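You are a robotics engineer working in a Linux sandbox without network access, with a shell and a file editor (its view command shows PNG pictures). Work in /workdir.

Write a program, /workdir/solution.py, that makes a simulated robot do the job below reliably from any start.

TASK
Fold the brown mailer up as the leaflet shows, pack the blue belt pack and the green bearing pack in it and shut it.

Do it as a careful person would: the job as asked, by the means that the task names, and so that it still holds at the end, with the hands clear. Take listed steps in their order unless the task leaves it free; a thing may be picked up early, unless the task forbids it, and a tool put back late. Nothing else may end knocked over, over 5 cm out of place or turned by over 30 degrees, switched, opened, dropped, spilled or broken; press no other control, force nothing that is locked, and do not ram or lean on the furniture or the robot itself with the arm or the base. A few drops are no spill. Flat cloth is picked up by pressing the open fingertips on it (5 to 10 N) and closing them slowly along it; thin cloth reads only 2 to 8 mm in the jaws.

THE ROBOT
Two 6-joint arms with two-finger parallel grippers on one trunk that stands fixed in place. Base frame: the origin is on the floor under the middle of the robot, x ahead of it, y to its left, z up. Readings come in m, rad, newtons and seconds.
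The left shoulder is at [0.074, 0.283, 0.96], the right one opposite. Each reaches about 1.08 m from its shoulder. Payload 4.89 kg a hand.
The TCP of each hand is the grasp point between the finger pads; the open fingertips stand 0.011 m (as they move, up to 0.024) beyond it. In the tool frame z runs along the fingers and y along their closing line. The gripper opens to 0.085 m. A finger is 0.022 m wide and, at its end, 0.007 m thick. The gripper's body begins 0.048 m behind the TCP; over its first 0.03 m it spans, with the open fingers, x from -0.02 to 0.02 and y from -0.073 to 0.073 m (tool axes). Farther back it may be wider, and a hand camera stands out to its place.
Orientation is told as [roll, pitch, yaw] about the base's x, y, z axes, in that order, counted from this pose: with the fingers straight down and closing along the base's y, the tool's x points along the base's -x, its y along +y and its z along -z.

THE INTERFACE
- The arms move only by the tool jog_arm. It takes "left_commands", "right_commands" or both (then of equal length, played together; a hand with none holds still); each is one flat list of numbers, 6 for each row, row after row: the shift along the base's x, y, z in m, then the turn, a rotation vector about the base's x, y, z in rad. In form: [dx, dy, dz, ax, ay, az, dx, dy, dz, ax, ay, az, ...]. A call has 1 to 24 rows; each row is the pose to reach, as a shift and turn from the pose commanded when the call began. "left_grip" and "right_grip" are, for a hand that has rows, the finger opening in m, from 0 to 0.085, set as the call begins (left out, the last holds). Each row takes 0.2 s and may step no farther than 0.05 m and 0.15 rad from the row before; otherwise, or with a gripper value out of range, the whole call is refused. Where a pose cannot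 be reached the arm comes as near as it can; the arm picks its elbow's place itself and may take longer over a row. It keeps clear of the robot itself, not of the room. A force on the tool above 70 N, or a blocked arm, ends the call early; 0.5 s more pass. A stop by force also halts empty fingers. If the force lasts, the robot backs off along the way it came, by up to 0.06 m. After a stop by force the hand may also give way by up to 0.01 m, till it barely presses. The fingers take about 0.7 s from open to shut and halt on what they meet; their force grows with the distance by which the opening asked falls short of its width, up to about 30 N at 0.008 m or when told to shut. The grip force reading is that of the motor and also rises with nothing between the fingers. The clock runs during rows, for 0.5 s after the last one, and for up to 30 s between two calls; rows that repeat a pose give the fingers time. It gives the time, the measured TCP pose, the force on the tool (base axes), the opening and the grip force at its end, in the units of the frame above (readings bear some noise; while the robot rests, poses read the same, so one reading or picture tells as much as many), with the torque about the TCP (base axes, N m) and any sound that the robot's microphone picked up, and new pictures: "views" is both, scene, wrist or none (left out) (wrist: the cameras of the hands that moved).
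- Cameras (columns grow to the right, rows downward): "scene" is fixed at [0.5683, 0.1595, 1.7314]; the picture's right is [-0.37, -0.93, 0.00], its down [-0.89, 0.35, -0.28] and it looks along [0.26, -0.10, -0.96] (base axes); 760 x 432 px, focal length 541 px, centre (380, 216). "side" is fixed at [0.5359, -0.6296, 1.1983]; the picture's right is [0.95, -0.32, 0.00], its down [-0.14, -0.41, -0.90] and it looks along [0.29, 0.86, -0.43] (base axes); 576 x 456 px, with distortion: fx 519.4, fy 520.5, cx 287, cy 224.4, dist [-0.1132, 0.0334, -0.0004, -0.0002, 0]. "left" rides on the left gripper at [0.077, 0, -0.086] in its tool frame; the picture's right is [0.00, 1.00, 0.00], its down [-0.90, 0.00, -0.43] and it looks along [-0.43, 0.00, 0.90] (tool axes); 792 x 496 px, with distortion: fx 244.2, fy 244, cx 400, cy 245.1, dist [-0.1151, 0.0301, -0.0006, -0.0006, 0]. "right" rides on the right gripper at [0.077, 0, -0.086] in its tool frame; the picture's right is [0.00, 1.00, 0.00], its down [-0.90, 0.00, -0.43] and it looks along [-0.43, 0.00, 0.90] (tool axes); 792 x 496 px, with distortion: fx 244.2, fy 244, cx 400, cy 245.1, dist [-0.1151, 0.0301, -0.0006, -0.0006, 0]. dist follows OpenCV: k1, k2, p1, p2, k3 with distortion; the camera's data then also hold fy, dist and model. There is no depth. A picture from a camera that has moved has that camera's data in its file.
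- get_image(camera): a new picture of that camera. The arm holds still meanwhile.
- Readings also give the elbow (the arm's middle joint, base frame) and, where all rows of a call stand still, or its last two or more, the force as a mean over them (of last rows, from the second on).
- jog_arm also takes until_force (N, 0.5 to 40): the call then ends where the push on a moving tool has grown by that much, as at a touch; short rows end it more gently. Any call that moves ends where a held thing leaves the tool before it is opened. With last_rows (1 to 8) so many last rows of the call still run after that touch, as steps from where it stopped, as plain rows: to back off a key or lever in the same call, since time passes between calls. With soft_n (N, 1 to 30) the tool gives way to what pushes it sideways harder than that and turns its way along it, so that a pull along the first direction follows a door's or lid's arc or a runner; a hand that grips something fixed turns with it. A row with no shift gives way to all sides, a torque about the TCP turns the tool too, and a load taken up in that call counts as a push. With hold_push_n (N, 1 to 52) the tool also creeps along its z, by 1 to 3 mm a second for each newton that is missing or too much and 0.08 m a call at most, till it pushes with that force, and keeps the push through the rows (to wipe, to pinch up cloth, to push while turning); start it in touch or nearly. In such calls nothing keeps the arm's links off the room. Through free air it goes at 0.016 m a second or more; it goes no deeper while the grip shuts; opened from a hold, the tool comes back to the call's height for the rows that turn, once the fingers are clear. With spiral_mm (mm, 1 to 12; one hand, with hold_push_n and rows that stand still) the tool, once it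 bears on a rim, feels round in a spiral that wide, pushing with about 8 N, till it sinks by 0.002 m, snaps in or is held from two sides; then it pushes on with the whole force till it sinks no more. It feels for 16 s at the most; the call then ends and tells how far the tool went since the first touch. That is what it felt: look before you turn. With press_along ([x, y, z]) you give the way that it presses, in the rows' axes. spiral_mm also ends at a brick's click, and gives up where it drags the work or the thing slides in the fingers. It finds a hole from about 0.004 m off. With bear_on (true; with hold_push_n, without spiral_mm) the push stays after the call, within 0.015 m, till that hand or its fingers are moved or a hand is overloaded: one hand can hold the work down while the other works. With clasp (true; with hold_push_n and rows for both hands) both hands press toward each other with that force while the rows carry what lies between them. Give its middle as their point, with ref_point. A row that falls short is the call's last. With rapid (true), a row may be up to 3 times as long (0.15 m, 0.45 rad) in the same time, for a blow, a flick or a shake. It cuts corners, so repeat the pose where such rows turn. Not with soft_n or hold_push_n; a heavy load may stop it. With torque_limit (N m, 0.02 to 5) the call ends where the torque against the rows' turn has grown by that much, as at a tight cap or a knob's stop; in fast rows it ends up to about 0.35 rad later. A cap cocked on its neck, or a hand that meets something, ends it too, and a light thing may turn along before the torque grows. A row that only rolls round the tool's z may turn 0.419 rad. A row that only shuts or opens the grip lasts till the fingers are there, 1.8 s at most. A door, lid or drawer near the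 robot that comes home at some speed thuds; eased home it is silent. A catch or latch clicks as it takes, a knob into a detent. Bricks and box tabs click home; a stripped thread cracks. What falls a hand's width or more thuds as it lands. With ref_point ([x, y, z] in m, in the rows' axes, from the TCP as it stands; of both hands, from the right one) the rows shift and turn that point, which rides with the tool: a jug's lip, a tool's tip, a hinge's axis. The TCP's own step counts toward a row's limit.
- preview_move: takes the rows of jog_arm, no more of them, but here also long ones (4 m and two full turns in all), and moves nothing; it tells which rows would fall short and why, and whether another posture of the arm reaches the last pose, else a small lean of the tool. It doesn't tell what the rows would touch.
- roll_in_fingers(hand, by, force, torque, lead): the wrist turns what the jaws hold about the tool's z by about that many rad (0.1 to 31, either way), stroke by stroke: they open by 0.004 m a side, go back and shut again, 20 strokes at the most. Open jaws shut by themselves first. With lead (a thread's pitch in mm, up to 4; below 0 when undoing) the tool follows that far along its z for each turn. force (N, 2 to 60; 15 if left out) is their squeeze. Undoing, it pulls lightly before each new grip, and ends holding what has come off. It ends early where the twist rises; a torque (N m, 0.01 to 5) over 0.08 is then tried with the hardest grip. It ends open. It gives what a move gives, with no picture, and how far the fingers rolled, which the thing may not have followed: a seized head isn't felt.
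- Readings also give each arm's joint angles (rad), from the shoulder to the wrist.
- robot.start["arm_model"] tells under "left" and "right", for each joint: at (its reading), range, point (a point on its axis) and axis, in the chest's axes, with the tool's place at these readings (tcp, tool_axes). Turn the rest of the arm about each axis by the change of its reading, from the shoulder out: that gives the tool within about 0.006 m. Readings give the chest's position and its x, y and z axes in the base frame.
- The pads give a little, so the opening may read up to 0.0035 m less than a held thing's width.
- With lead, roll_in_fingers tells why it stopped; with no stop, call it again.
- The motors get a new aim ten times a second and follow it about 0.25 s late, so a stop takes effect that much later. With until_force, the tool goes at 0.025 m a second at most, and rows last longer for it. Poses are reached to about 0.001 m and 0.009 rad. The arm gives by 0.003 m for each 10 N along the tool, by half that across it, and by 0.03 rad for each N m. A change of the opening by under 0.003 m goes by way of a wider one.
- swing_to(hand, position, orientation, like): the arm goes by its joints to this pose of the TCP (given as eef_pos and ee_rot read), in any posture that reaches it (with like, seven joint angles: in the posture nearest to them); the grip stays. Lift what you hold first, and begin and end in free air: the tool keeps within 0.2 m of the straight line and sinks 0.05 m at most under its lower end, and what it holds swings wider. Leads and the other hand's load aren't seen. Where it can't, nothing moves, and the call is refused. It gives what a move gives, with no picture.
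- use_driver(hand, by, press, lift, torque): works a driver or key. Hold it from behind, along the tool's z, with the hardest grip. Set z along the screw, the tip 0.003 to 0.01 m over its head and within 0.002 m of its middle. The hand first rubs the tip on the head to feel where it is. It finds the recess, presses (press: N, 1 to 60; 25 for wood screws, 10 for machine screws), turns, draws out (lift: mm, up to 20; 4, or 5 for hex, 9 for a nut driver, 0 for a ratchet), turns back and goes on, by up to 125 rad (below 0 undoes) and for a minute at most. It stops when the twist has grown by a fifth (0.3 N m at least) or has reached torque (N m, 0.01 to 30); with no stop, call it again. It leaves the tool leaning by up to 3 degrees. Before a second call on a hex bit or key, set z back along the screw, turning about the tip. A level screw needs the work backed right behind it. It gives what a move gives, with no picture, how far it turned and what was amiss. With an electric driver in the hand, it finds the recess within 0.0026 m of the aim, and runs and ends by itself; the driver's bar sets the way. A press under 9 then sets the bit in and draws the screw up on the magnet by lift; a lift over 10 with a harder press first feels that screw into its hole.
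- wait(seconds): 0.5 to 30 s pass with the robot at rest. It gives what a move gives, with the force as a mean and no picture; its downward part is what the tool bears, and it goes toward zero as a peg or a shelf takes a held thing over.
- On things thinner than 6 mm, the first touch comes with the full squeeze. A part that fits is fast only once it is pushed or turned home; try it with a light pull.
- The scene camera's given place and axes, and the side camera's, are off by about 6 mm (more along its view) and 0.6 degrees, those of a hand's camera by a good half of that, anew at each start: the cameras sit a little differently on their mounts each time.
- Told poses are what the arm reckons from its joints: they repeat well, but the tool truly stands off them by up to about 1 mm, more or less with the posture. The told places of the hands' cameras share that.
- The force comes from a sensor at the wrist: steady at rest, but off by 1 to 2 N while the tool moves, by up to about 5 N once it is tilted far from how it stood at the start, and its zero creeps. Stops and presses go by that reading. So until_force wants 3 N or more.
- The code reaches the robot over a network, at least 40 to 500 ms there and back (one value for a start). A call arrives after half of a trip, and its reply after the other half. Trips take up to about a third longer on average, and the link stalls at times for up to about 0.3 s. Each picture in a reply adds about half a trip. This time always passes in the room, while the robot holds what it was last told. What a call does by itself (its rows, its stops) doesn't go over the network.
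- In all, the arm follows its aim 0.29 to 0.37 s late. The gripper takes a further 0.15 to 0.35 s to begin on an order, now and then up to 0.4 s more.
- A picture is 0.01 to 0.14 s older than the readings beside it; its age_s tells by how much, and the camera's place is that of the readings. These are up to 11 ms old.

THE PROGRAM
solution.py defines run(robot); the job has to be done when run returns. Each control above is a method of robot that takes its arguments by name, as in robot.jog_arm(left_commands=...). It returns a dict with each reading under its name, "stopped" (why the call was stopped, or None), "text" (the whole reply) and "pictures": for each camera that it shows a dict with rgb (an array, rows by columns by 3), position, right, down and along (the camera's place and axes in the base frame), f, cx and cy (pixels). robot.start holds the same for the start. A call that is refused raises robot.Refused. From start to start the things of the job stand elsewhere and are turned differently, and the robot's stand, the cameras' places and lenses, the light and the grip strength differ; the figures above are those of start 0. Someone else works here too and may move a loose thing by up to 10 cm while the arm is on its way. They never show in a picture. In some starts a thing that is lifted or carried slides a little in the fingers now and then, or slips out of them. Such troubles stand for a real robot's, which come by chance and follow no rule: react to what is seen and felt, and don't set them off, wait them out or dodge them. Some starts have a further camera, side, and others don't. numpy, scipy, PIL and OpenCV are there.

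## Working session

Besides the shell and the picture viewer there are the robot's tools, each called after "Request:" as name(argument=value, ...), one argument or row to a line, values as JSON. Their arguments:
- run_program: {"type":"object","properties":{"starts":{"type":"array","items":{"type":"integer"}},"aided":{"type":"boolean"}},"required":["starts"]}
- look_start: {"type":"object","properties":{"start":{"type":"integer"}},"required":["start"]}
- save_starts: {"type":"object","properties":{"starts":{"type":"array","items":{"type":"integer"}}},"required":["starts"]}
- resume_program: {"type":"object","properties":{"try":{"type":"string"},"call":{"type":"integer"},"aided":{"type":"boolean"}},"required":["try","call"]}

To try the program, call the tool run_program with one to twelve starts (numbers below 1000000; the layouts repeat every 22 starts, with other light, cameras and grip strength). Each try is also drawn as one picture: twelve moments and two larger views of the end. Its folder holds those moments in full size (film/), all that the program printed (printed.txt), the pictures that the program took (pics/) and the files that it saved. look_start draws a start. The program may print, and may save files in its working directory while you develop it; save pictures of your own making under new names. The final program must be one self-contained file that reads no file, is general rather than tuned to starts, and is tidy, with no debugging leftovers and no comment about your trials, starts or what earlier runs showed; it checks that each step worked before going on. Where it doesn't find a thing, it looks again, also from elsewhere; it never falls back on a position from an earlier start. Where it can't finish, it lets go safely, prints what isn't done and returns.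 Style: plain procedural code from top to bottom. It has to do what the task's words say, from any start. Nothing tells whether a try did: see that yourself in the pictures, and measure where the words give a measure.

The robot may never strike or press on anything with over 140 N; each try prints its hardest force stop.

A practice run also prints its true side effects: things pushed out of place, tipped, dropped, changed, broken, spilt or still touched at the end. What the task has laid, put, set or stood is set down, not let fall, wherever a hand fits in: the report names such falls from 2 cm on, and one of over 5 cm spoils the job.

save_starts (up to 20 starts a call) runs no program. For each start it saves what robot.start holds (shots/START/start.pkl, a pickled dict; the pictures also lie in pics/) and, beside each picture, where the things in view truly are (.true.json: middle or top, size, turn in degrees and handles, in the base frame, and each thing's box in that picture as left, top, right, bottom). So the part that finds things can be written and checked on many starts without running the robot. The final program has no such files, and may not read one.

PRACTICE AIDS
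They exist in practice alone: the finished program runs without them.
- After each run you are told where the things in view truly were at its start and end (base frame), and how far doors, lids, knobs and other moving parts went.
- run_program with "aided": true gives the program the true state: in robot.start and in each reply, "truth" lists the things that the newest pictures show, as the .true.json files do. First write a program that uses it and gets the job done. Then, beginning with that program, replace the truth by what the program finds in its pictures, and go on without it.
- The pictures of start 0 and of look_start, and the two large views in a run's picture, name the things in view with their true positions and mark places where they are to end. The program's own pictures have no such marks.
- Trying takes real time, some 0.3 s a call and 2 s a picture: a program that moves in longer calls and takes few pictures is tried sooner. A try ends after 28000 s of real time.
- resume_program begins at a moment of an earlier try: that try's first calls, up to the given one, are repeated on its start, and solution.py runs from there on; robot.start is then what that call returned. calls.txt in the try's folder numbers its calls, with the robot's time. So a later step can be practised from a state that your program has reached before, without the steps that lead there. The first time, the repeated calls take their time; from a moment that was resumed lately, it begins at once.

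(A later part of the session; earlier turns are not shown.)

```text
truly, at the start (base frame, m): brown mailer middle [0.778, 0.233, 0.741], turned -67.0 degrees; blue belt pack middle [1.033, 0.486, 0.748], turned -94.0 degrees; brown mailer inside top [0.782, 0.235, 0.743], turned -67.0 degrees; green bearing pack middle [0.973, -0.028, 0.748], turned -58.0 degrees; brown mailer left front ear middle [0.656, 0.306, 0.741], turned to -0.0 degrees (shut 90.0, open 0.0); brown mailer left inner wall middle [0.706, 0.405, 0.741], turned to 0.0 degrees (shut 90.0, open 0.0); brown mailer left wall top middle [0.718, 0.376, 0.741], turned to 0.0 degrees (shut 90.0, open 0.0); brown mailer left outer wall middle [0.731, 0.346, 0.741], turned to -0.0 degrees (shut 90.0, open 0.0); brown mailer front wall middle [0.7, 0.2, 0.741], turned to 0.0 degrees (shut 90.0, open 0.0); brown mailer left back ear middle [0.811, 0.372, 0.741], turned to 0.0 degrees (shut 90.0, open 0.0); brown mailer right front ear middle [0.745, 0.095, 0.741], turned to -0.0 degrees (shut 90.0, open 0.0); brown mailer back wall middle [0.857, 0.266, 0.741], turned to -0.0 degrees (shut 90.0, open 0.0)
truly, at the end (base frame, m): brown mailer middle [0.723, 0.188, 0.741], turned -85.0 degrees; blue belt pack middle [0.75, 0.191, 0.751], turned -84.0 degrees; brown mailer inside top [0.727, 0.189, 0.743], turned -85.0 degrees; green bearing pack middle [0.697, 0.186, 0.751], turned -84.0 degrees; brown mailer right wall top middle [0.731, 0.098, 0.799], turned to 92.0 degrees (shut 90.0, open 0.0); brown mailer left wall top middle [0.715, 0.278, 0.8], turned to 84.2 degrees (shut 90.0, open 0.0); brown mailer right outer wall middle [0.731, 0.095, 0.771], turned to 89.5 degrees (shut 90.0, open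 0.0); brown mailer left outer wall middle [0.714, 0.281, 0.771], turned to 89.5 degrees (shut 90.0, open 0.0); brown mailer right lid wing middle [0.731, 0.106, 0.776], turned to 88.9 degrees (shut 90.0, open 0.0); brown mailer right front ear middle [0.697, 0.095, 0.771], turned to 89.5 degrees (shut 90.0, open 0.0); brown mailer right inner wall middle [0.731, 0.102, 0.771], turned to 87.3 degrees (shut 90.0, open 0.0); brown mailer left lid wing middle [0.716, 0.27, 0.776], turned to 89.0 degrees (shut 90.0, open 0.0); brown mailer left inner wall middle [0.715, 0.274, 0.772], turned to 95.0 degrees (shut 90.0, open 0.0); brown mailer left back ear middle [0.746, 0.281, 0.769], turned to 89.5 degrees (shut 90.0, open 0.0); brown mailer right back ear middle [0.762, 0.101, 0.769], turned to 89.5 degrees (shut 90.0, open 0.0); brown mailer left front ear middle [0.681, 0.275, 0.771], turned to 89.5 degrees (shut 90.0, open 0.0)
truly, parts that move: brown mailer left front ear turns from 90 (shut) to 0 (open) degrees: -0 at the start, -19.8 to 160.7 on the way, 89.5 at the end; brown mailer left inner wall turns from 90 (shut) to 0 (open) degrees: 0 at the start, 0 to 111.4 on the way, 95 at the end; brown mailer left wall top turns from 90 (shut) to 0 (open) degrees: 0 at the start, 0 to 86.7 on the way, 84.2 at the end; brown mailer left outer wall turns from 90 (shut) to 0 (open) degrees: -0 at the start, -0 to 90.3 on the way, 89.5 at the end; brown mailer front wall turns from 90 (shut) to 0 (open) degrees: 0 at the start, -0.8 to 142.4 on the way, 84.8 at the end; brown mailer left back ear turns from 90 (shut) to 0 (open) degrees: 0 at the start, -19.7 to 155.1 on the way, 89.5 at the end; brown mailer right front ear turns from 90 (shut) to 0 (open) degrees: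 -0 at the start, -19.8 to 157 on the way, 89.5 at the end; brown mailer back wall turns from 90 (shut) to 0 (open) degrees: -0 at the start, -0.3 to 143.7 on the way, 91.3 at the end
The mailer is folded, packed and shut.

start 17: the program ran to its end; ended at 263 s after 108 calls; force stops 0; side effects: none; picture: runs/043_start17/film.png
truly, at the start (base frame, m): brown mailer middle [0.767, 0.057, 0.741], turned -119.0 degrees; blue belt pack middle [0.936, 0.29, 0.748], turned 0.0 degrees; brown mailer inside top [0.77, 0.055, 0.743], turned -119.0 degrees; green bearing pack middle [0.927, -0.266, 0.748], turned 49.0 degrees; brown mailer right inner wall middle [0.675, -0.106, 0.741], turned to 0.0 degrees (shut 90.0, open 0.0); brown mailer right wall top middle [0.691, -0.078, 0.741], turned to 0.0 degrees (shut 90.0, open 0.0); brown mailer right outer wall middle [0.706, -0.05, 0.741], turned to -0.0 degrees (shut 90.0, open 0.0); brown mailer right back ear middle [0.784, -0.085, 0.741], turned to 0.0 degrees (shut 90.0, open 0.0); brown mailer right front ear middle [0.637, -0.002, 0.741], turned to -0.0 degrees (shut 90.0, open 0.0); brown mailer right lid wing middle [0.864, -0.117, 0.741], turned to 0.0 degrees (shut 90.0, open 0.0); green cloth middle [0.738, -0.449, 0.755], its own corners [[0.784, -0.405, 0.741], [0.672, -0.436, 0.741], [0.655, -0.507, 0.741], [0.863, -0.476, 0.741]], 30% lying open; brown mailer left front ear middle [0.749, 0.198, 0.741], turned to -0.0 degrees (shut 90.0, open 0.0); purple dusting nozzle middle [0.902, -0.355, 0.779], turned -90.0 degrees; brown mailer front wall middle [0.692, 0.099, 0.741], turned to 0.0 degrees (shut 90.0, open 0.0); brown mailer back wall middle [0.841, 0.015, 0.741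], turned to -0.0 degrees (shut 90.0, open 0.0); brown mailer lid middle [0.914, -0.026, 0.741], turned to -0.0 degrees (shut 90.0, open 0.0)
truly, at the end (base frame, m): brown mailer middle [0.638, 0.098, 0.741], turned -88.0 degrees; blue belt pack middle [0.936, 0.29, 0.748], turned 0.0 degrees; brown mailer inside top [0.642, 0.098, 0.743], turned -88.0 degrees; green bearing pack middle [0.927, -0.266, 0.748], turned 49.0 degrees; brown mailer left wall top middle [0.636, 0.188, 0.801], turned to 70.0 degrees (shut 90.0, open 0.0); brown mailer right front ear middle [0.606, 0.004, 0.772], turned to 83.9 degrees (shut 90.0, open 0.0); brown mailer left front ear middle [0.6, 0.187, 0.772], turned to 89.5 degrees (shut 90.0, open 0.0); brown mailer left inner wall middle [0.636, 0.183, 0.773], turned to 105.5 degrees (shut 90.0, open 0.0); brown mailer left outer wall middle [0.636, 0.192, 0.771], turned to 89.6 degrees (shut 90.0, open 0.0); brown mailer front wall middle [0.578, 0.096, 0.77], turned to 82.4 degrees (shut 90.0, open 0.0); brown mailer right back ear middle [0.672, 0.006, 0.769], turned to 83.2 degrees (shut 90.0, open 0.0); brown mailer left lid wing middle [0.727, 0.198, 0.845], turned to 45.2 degrees (shut 90.0, open 0.0); brown mailer left back ear middle [0.667, 0.189, 0.769], turned to 89.5 degrees (shut 90.0, open 0.0); brown mailer right lid wing middle [0.731, 0.006, 0.846], turned to 51.5 degrees (shut 90.0, open 0.0); brown mailer right outer wall middle [0.642, -0.024, 0.742], turned to 0.0 degrees (shut 90.0, open 0.0); brown mailer right wall top middle [0.643, -0.057, 0.742], turned to 0.0 degrees (shut 90.0, open 0.0)
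truly, parts that move: brown mailer right inner wall turns from 90 (shut) to 0 (open) degrees: 0 at the start, 0 to 0 on the way, -0 at the end; brown mailer right wall top turns from 90 (shut) to 0 (open) degrees: 0 at the start, 0 to 0 on the way, 0 at the end; brown mailer right outer wall turns from 90 (shut) to 0 (open) degrees: -0 at the start, -0 to 0.6 on the way, 0 at the end; brown mailer right back ear turns from 90 (shut) to 0 (open) degrees: 0 at the start, -20.5 to 159.3 on the way, 83.2 at the end; brown mailer right front ear turns from 90 (shut) to 0 (open) degrees: -0 at the start, -14.3 to 156.7 on the way, 83.9 at the end; brown mailer right lid wing turns from 90 (shut) to 0 (open) degrees: 0 at the start, 0 to 79.9 on the way, 51.5 at the end; brown mailer left front ear turns from 90 (shut) to 0 (open) degrees: -0 at the start, -14.3 to 163.8 on the way, 89.5 at the end; brown mailer front wall turns from 90 (shut) to 0 (open) degrees: 0 at the start, -0.8 to 140.5 on the way, 82.4 at the end
Not done, the mailer is not packed and shut: the left side did not roll over.

start 20: the program ran to its end; ended at 462 s after 234 calls; force stops 0; side effects: none; picture: runs/043_start20/film.png
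truly, at the start (base frame, m): brown mailer middle [0.738, 0.015, 0.741], turned -100.0 degrees; blue belt pack middle [0.929, 0.25, 0.748], turned -125.0 degrees; brown mailer inside top [0.742, 0.014, 0.743], turned -100.0 degrees; green bearing pack middle [0.819, -0.203, 0.748], turned -24.0 degrees; brown mailer right inner wall middle [0.705, -0.169, 0.741], turned to 0.0 degrees (shut 90.0, open 0.0); brown mailer right wall top middle [0.711, -0.138, 0.741], turned to 0.0 degrees (shut 90.0, open 0.0); brown mailer right front ear middle [0.635, -0.084, 0.741], turned to -0.0 degrees (shut 90.0, open 0.0); brown mailer right outer wall middle [0.716, -0.106, 0.741], turned to -0.0 degrees (shut 90.0, open 0.0); brown mailer left front ear middle [0.675, 0.142, 0.741], turned to -0.0 degrees (shut 90.0, open 0.0); brown mailer left inner wall middle [0.77, 0.198, 0.741], turned to 0.0 degrees (shut 90.0, open 0.0); brown mailer left wall top middle [0.765, 0.167, 0.741], turned to 0.0 degrees (shut 90.0, open 0.0); brown mailer right back ear middle [0.8, -0.113, 0.741], turned to 0.0 degrees (shut 90.0, open 0.0); brown mailer left outer wall middle [0.759, 0.135, 0.741], turned to -0.0 degrees (shut 90.0, open 0.0); brown mailer front wall middle [0.654, 0.029, 0.741], turned to 0.0 degrees (shut 90.0, open 0.0); green cloth middle [0.738, -0.449, 0.755], its own corners [[0.784, -0.405, 0.741], [0.672, -0.436, 0.741], [0.655, -0.507, 0.741], [0.863, -0.476, 0.741]], 30% lying open; purple dusting nozzle middle [0.902, -0.355, 0.779], turned -90.0 degrees
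truly, at the end (base frame, m): brown mailer middle [0.673, 0.07, 0.741], turned -88.0 degrees; blue belt pack middle [0.702, 0.075, 0.751], turned -88.0 degrees; brown mailer inside top [0.677, 0.07, 0.743], turned -88.0 degrees; green bearing pack middle [0.657, 0.072, 0.751], turned 92.0 degrees; brown mailer right wall top middle [0.676, -0.02, 0.8], turned to 88.9 degrees (shut 90.0, open 0.0); brown mailer left wall top middle [0.67, 0.161, 0.8], turned to 86.9 degrees (shut 90.0, open 0.0); brown mailer right outer wall middle [0.676, -0.023, 0.771], turned to 89.5 degrees (shut 90.0, open 0.0); brown mailer left outer wall middle [0.67, 0.164, 0.771], turned to 89.5 degrees (shut 90.0, open 0.0); brown mailer right lid wing middle [0.676, -0.012, 0.776], turned to 89.2 degrees (shut 90.0, open 0.0); brown mailer right inner wall middle [0.676, -0.016, 0.771], turned to 90.4 degrees (shut 90.0, open 0.0); brown mailer right front ear middle [0.642, -0.021, 0.771], turned to 89.4 degrees (shut 90.0, open 0.0); brown mailer left lid wing middle [0.671, 0.153, 0.776], turned to 88.9 degrees (shut 90.0, open 0.0); brown mailer right back ear middle [0.707, -0.019, 0.769], turned to 89.5 degrees (shut 90.0, open 0.0); brown mailer left inner wall middle [0.67, 0.157, 0.771], turned to 92.4 degrees (shut 90.0, open 0.0); brown mailer left back ear middle [0.701, 0.161, 0.769], turned to 89.5 degrees (shut 90.0, open 0.0); brown mailer left front ear middle [0.636, 0.159, 0.771], turned to 89.4 degrees (shut 90.0, open 0.0)
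truly, parts that move: brown mailer right inner wall turns from 90 (shut) to 0 (open) degrees: 0 at the start, 0 to 108.7 on the way, 90.4 at the end; brown mailer right wall top turns from 90 (shut) to 0 (open) degrees: 0 at the start, 0 to 91.3 on the way, 88.9 at the end; brown mailer right front ear turns from 90 (shut) to 0 (open) degrees: -0 at the start, -15.8 to 157.4 on the way, 89.4 at the end; brown mailer right outer wall turns from 90 (shut) to 0 (open) degrees: -0 at the start, -0.1 to 90.4 on the way, 89.5 at the end; brown mailer left front ear turns from 90 (shut) to 0 (open) degrees: -0 at the start, -15.8 to 159.6 on the way, 89.4 at the end; brown mailer left inner wall turns from 90 (shut) to 0 (open) degrees: 0 at the start, 0 to 114.9 on the way, 92.4 at the end; brown mailer left wall top turns from 90 (shut) to 0 (open) degrees: 0 at the start, 0 to 89.1 on the way, 86.9 at the end; brown mailer right back ear turns from 90 (shut) to 0 (open) degrees: 0 at the start, -16.8 to 161.2 on the way, 89.5 at the end
The mailer is folded, packed and shut.

start 21: the program ran to its end; ended at 494 s after 250 calls; force stops 0; side effects: none; picture: runs/043_start21/film.png
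truly, at the start (base frame, m): brown mailer middle [0.759, 0.257, 0.741], turned -90.0 degrees; blue belt pack middle [0.952, 0.445, 0.748], turned -14.0 degrees; brown mailer inside top [0.763, 0.257, 0.743], turned -90.0 degrees; green bearing pack middle [0.973, -0.041, 0.748], turned 135.0 degrees; brown mailer left front ear middle [0.676, 0.373, 0.741], turned to -0.0 degrees (shut 90.0, open 0.0); brown mailer front wall middle [0.674, 0.258, 0.741], turned to 0.0 degrees (shut 90.0, open 0.0); brown mailer left outer wall middle [0.76, 0.38, 0.741], turned to -0.0 degrees (shut 90.0, open 0.0); brown mailer left wall top middle [0.76, 0.412, 0.741], turned to 0.0 degrees (shut 90.0, open 0.0); brown mailer left inner wall middle [0.76, 0.444, 0.741], turned to 0.0 degrees (shut 90.0, open 0.0); brown mailer left back ear middle [0.844, 0.372, 0.741], turned to 0.0 degrees (shut 90.0, open 0.0); brown mailer right front ear middle [0.675, 0.143, 0.741], turned to -0.0 degrees (shut 90.0, open 0.0); brown mailer back wall middle [0.845, 0.257, 0.741], turned to -0.0 degrees (shut 90.0, open 0.0); brown mailer right inner wall middle [0.758, 0.071, 0.741], turned to 0.0 degrees (shut 90.0, open 0.0); brown mailer right outer wall middle [0.759, 0.135, 0.741], turned to -0.0 degrees (shut 90.0, open 0.0); brown mailer right wall top middle [0.759, 0.103, 0.741], turned to 0.0 degrees (shut 90.0, open 0.0); brown mailer left lid wing middle [0.93, 0.36, 0.741], turned to 0.0 degrees (shut 90.0, open 0.0)
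truly, at the end (base frame, m): brown mailer middle [0.673, 0.147, 0.741], turned -91.0 degrees; blue belt pack middle [0.698, 0.145, 0.751], turned -91.0 degrees; brown mailer inside top [0.677, 0.147, 0.743], turned -91.0 degrees; green bearing pack middle [0.65, 0.146, 0.751], turned 89.0 degrees; brown mailer left wall top middle [0.674, 0.237, 0.8], turned to 85.8 degrees (shut 90.0, open 0.0); brown mailer right wall top middle [0.672, 0.056, 0.8], turned to 88.8 degrees (shut 90.0, open 0.0); brown mailer left outer wall middle [0.674, 0.24, 0.771], turned to 89.5 degrees (shut 90.0, open 0.0); brown mailer right outer wall middle [0.672, 0.053, 0.771], turned to 89.5 degrees (shut 90.0, open 0.0); brown mailer left lid wing middle [0.674, 0.229, 0.776], turned to 89.3 degrees (shut 90.0, open 0.0); brown mailer left inner wall middle [0.674, 0.233, 0.772], turned to 93.5 degrees (shut 90.0, open 0.0); brown mailer right lid wing middle [0.672, 0.064, 0.776], turned to 89.3 degrees (shut 90.0, open 0.0); brown mailer right inner wall middle [0.672, 0.06, 0.771], turned to 90.5 degrees (shut 90.0, open 0.0); brown mailer right front ear middle [0.637, 0.057, 0.772], turned to 89.4 degrees (shut 90.0, open 0.0); brown mailer left back ear middle [0.705, 0.236, 0.769], turned to 89.5 degrees (shut 90.0, open 0.0); brown mailer left front ear middle [0.64, 0.237, 0.772], turned to 89.4 degrees (shut 90.0, open 0.0); brown mailer right back ear middle [0.703, 0.056, 0.769], turned to 89.5 degrees (shut 90.0, open 0.0)
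truly, parts that move: brown mailer left front ear turns from 90 (shut) to 0 (open) degrees: -0 at the start, -14.6 to 161.4 on the way, 89.4 at the end; brown mailer front wall turns from 90 (shut) to 0 (open) degrees: 0 at the start, -0.8 to 140.3 on the way, 84.2 at the end; brown mailer left outer wall turns from 90 (shut) to 0 (open) degrees: -0 at the start, -0 to 90.5 on the way, 89.5 at the end; brown mailer left wall top turns from 90 (shut) to 0 (open) degrees: 0 at the start, 0 to 88.5 on the way, 85.8 at the end; brown mailer left inner wall turns from 90 (shut) to 0 (open) degrees: 0 at the start, 0 to 121.7 on the way, 93.5 at the end; brown mailer left back ear turns from 90 (shut) to 0 (open) degrees: 0 at the start, -17.5 to 157.2 on the way, 89.5 at the end; brown mailer right front ear turns from 90 (shut) to 0 (open) degrees: -0 at the start, -14.6 to 156.5 on the way, 89.4 at the end; brown mailer back wall turns from 90 (shut) to 0 (open) degrees: -0 at the start, -0.4 to 143.1 on the way, 91.3 at the end
The mailer is folded, packed and shut.
```

```bash
cd /workdir; ./lg 043_start13 'fold_all_ears' 40 | cut -c1-170; ./lg 043_start17 'prepare_sides' 60 | cut -c1-170 | tail -36; ./lg 043_start10 '#23[0-9]' 40 | cut -c1-170
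```

```text
/workdir/runs/043_start13
== fold_all_ears call 41 edge 25.5 -0.9
#42 94s fold_ear R(127.0 -86.5 16.9) F(1 -2 -0) w0.0 
#43 98s fold_ear R(60.7 -36.6 27.1) F(2 0 0) w0.0 
#44 101s fold_ear R(180.4 -41.9 107.4) F(0 -1 -0) w0.0 
   LOOK #45 fold_ears ok=1 a=0.71 (636 145 -91.0) off(-2.0 -0.4 0.4 t0) front=71(81) back=71 lfe=-8(-0) lbe=-5(0) lw=18
#46 106s bend_wing R(180.1 31.5 137.5) F(1 -1 -0) w0.0 
#47 109s fold_ear R(126.2 93.6 13.4) F(1 -2 -0) w0.0 
#48 112s fold_ear R(60.4 45.9 28.0) F(1 -1 1) w0.0 
#49 115s fold_ear R(180.8 48.2 107.3) F(1 -1 -1) w0.0 
   LOOK #50 fold_ears ok=1 a=0.70 (637 145 -91.0) off(-1.9 -1.1 0.4 t0) front=71 back=65 lfe=-8(-0) lbe=-5(-0) lw=18 rw=52(47)
#51 118s ease/free_base L(-35.1 13.5 7.6) F(0 -0 -0) w44.5 
#52 121s free_base L(-200.2 -0.2 135.5) F(0 -0 0) w0.0 
   LOOK #54 fold_all_ears ok=1 a=0.66 (636 146 -90.8) off(-1.8 -0.5 0.2 t0) lfe=-8(-0) lbe=-5(-0) lw=18 rw=52(44)
#55 126s hold_base R(32.3 20.8 11.0) F(0 0 -0) w39.9 
#56 127s bear/hold_base R(32.2 20.7 2.8) F(-1 0 2) w39.9 TOUCH
#57 129s pres/hold_base R(31.6 20.9 2.3) F(2 -6 26) w42.2 
#58 134s fold_ear L(-126.7 -90.6 15.4) F(-0 -0 -2) w0.0 
#59 137s fold_ear L(-60.1 -43.8 31.7) F(-1 0 0) w0.0 
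#60 140s fold_ear L(-180.5 -45.1 110.4) F(-1 -0 -2) w0.0 
GIVE UP GiveUp('the mailer is not to be seen as it should be')
off(-2.0 -0.3 0.2 t0) front=68 back=65 rw=52
#65 145s let_go L(-180.0 -45.0 112.0) F(-1 -0 -2) w20.1 
#66 151s let_go L(-210.7 -76.1 220.1) F(-1 -0 -1) w20.1 
#67 153s let_go R(31.8 21.7 0.8) F(-1 1 9) w63.8 
#68 155s let_go R(32.3 20.4 2.9) F(-1 0 1) w61.2 stopped in row 1 (right hand): the held thing left the tool
#69 161s let_go R(32.6 0.3 120.0) F(-1 -0 -0) w61.2 
END cpu 12
Not done, the mailer is not packed and shut: the mailer is not to be seen as it should be.
#74 187s right_walls L(-75.9 -67.4 42.6) F(1 -5 3) w0.0 
#75 189s right_walls L(-180.3 -100.4 110.1) F(2 2 -1) w0.0 
#76 192s right_walls L(-200.3 -0.6 134.8) F(0 -0 -0) w0.0 
#77 194s ease/free_base R(33.4 19.7 5.6) F(-1 -0 -0) w43.6 
#78 197s free_base R(200.3 -0.6 135.4) F(-0 -0 0) w0.0 
   LOOK #80 prepare_sides ok=1 a=0.86 (634 98 -88.6) off(-0.5 1.4 0.1 t0) lo=36 lbe=80 lw=45 rw=52
#81 202s hold_ears R(92.8 10.5 27.6) F(1 -0 -1) w26.0 
#82 203s hold_ears R(90.4 11.4 26.9) F(1 -1 -0) w3.2 
#83 206s hold_ears R(90.3 10.4 9.0) F(1 -2 17) w3.2 
#84 207s hold_ears R(90.8 9.7 8.9) F(1 1 2) w3.2 
   LOOK #85 hold_ears ok=1 a=0.88 (637 98 -88.3) off(0.4 2.1 0.3 t0) front=86 back=92 lw=45 rfe=90(83) rbe=89(83) rw=52(48)
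#86 213s lean_lid_back L(-30.5 136.5 51.7) F(1 -0 4) w0.0 
#87 218s lean_lid_back L(-200.2 -0.2 134.7) F(0 -0 -1) w0.0 
   LOOK #88 prepare_sides ok=1 a=0.85 (637 98 -88.9) off(0.4 1.7 0.2 t0) front=85 back=91 lid=-56 lw=45 rfe=90(83) rw=52(48)
== roll_left call 88 edge 29.1 1.2
#89 222s wrap_side L(-178.0 -4.4 54.0) F(1 2 -1) w30.0 
#90 226s wrap_side L(-82.0 -4.1 46.2) F(-0 2 2) w59.2 
#91 228s wrap_side L(-74.4 -4.7 42.9) F(-1 1 3) w59.2 
#92 230s wrap_side L(-74.3 -4.7 41.7) F(0 1 1) w56.0 
#93 231s wrap_side L(-76.7 -4.9 37.3) F(2 2 2) w56.0 
#94 233s wrap_side L(-75.1 -5.0 35.2) F(4 1 3) w46.8 
#95 234s wrap_side L(-76.6 -5.2 27.0) F(1 1 3) w46.4 
#96 236s wrap_side L(-75.7 -4.7 26.0) F(2 1 1) w42.8 
#97 237s wrap_side L(-79.4 -4.7 17.7) F(2 1 2) w42.8 
#98 240s wrap_side L(-78.4 -4.5 16.4) F(2 1 1) w36.8 
#99 241s wrap_side L(-84.1 -4.9 14.1) F(2 1 1) w35.2 
#100 243s wrap_side L(-83.2 -5.0 13.4) F(4 0 3) w25.2 
#101 246s wrap_side L(-88.7 -4.3 16.3) F(2 0 3) w19.6 
GIVE UP GiveUp('the left side did not roll over')
off(-3.2 1.8 0.1 t0) front=85 back=91 lt=80 li=89
#105 249s let_go L(-89.4 -4.9 19.2) F(-0 0 0) w39.6 
#106 255s let_go L(-90.5 -38.3 137.5) F(0 1 0) w40.0 
#107 257s let_go R(90.3 6.3 10.0) F(1 -0 -1) w22.7 
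#108 263s let_go R(90.6 -42.9 121.3) F(2 -1 -1) w22.7 
END cpu 12
Not done, the mailer is not packed and shut: the left side did not roll over.
/workdir/runs/043_start10
   LOOK #231 crease_lid ok=1 a=1.00 (676 79 -90.0) off(-0.9 0.3 0.3 t0)
== shut call 231 edge 67.5 0.4
#232 511s hold_box R(97.7 -15.0 67.1) F(-0 1 0) w0.0 
#233 512s bear/hold_box R(97.7 -14.5 58.0) F(-0 0 1) w0.0 TOUCH
#234 514s pres/hold_box R(97.3 -14.4 57.6) F(0 -4 18) w0.0 
#235 519s shut_lid L(-19.7 41.5 153.9) F(0 -0 1) w85.3 
#236 522s shut_lid L(-19.8 -51.1 112.0) F(-1 0 2) w78.5 
#237 524s shut_lid L(-19.8 -51.2 109.1) F(-0 1 2) w70.9 
#238 527s shut_lid L(-19.6 -6.3 80.8) F(1 -4 2) w71.3 
#239 531s shut_lid L(-19.7 -37.1 66.2) F(-0 0 4) w70.6 
#240 533s shut_lid L(-19.8 -33.3 60.4) F(-2 5 15) w73.1 
#241 538s shut_lid L(-199.7 0.8 144.5) F(0 -0 1) w69.8 
#242 539s ease/free_box R(97.8 -14.9 64.0) F(-1 0 -0) w0.0 
#243 543s free_box R(200.3 0.1 135.5) F(-1 -0 1) w0.0 
   LOOK #245 is_shut ok=1 a=0.79 (675 80 -88.8) off(-0.9 -0.4 0.3 t0)
GIVE UP GiveUp("the lid's left wing is outside")
off(-0.9 -0.4 0.3 t0) lw=91 rw=91
#249 548s let_go L(-199.3 6.1 151.6) F(0 -1 0) w85.0 
#250 554s let_go L(-199.8 -14.5 271.3) F(-0 -1 -0) w85.0 
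#251 556s let_go R(201.2 -2.9 137.8) F(-1 0 0) w20.2 
#252 562s let_go R(201.0 -23.8 257.2) F(-1 -0 -0) w20.2 
END cpu 20
Not done, the mailer is not packed and shut: the lid's left wing is outside.
```

```bash
cd /workdir && wc -l n/*.py && cat mk lg
```

```text
    6 n/M.py
   66 n/a_base.py
  365 n/b_see.py
  238 n/c_move.py
  746 n/d_steps.py
   78 n/dry.py
    6 n/ed.py
   42 n/t.py
   31 n/tp.py
   88 n/z_dev.py
 1666 total
#!/usr/bin/env python3
# mk [final] [watch=a,b] [stop=step] [resume=run:step]
import sys,re,os,subprocess
os.chdir('/workdir'); o=dict(a.split('=') if '=' in a else (a,1) for a in sys.argv[1:])
s=''.join(open('n/'+f).read() for f in('a_base.py','b_see.py','c_move.py','d_steps.py'))
if 'final' not in o:
    steps=re.findall(r'^        (\w+)\(\)$',s[s.index('def run('):],re.M); steps.remove('let_go'); res=None
    if 'resume' in o:
        r,st=o['resume'].split(':'); l=[l.split() for l in open('runs/%s/states.txt'%r) if l.split()[0]==st][0]; res=(st,int(l[1]),l[2]); print('resume',r,'call',l[1])
    s+='\nSTEPNAMES=%r\nWATCH=%r\nSTOP=%r\nRESUME=%r\nAIDED=True\n'%(steps,o.get('watch','').split(','),o.get('stop'),res)+open('n/z_dev.py').read()
open('solution.py','w').write(s); subprocess.run('python3 -m py_compile solution.py; python3 w/chk.py solution.py',shell=True)
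#!/bin/bash
# lg run_start [from-regex] [lines] [grep]
d=/workdir/runs/$1; [ -z "$1" ] && d=$(ls -dt /workdir/runs/* | head -1); echo $d; sed -E "s/(left|right) joints allow a turn about the tool's z of: \[[^]]*\]( \| )?//g; s/; the commanded pose is now the measured one//; s/ (lt|rt)=9[1-3]//g; s/ (li|ri)=8[6-8]//g" $d/log.txt | cut -c1-210 | sed -n "/${2:-.}/,\$p" | grep -E "${4:-.}" | head -${3:-200}; cut -c1-200 $d/printed.txt | tail -1
```

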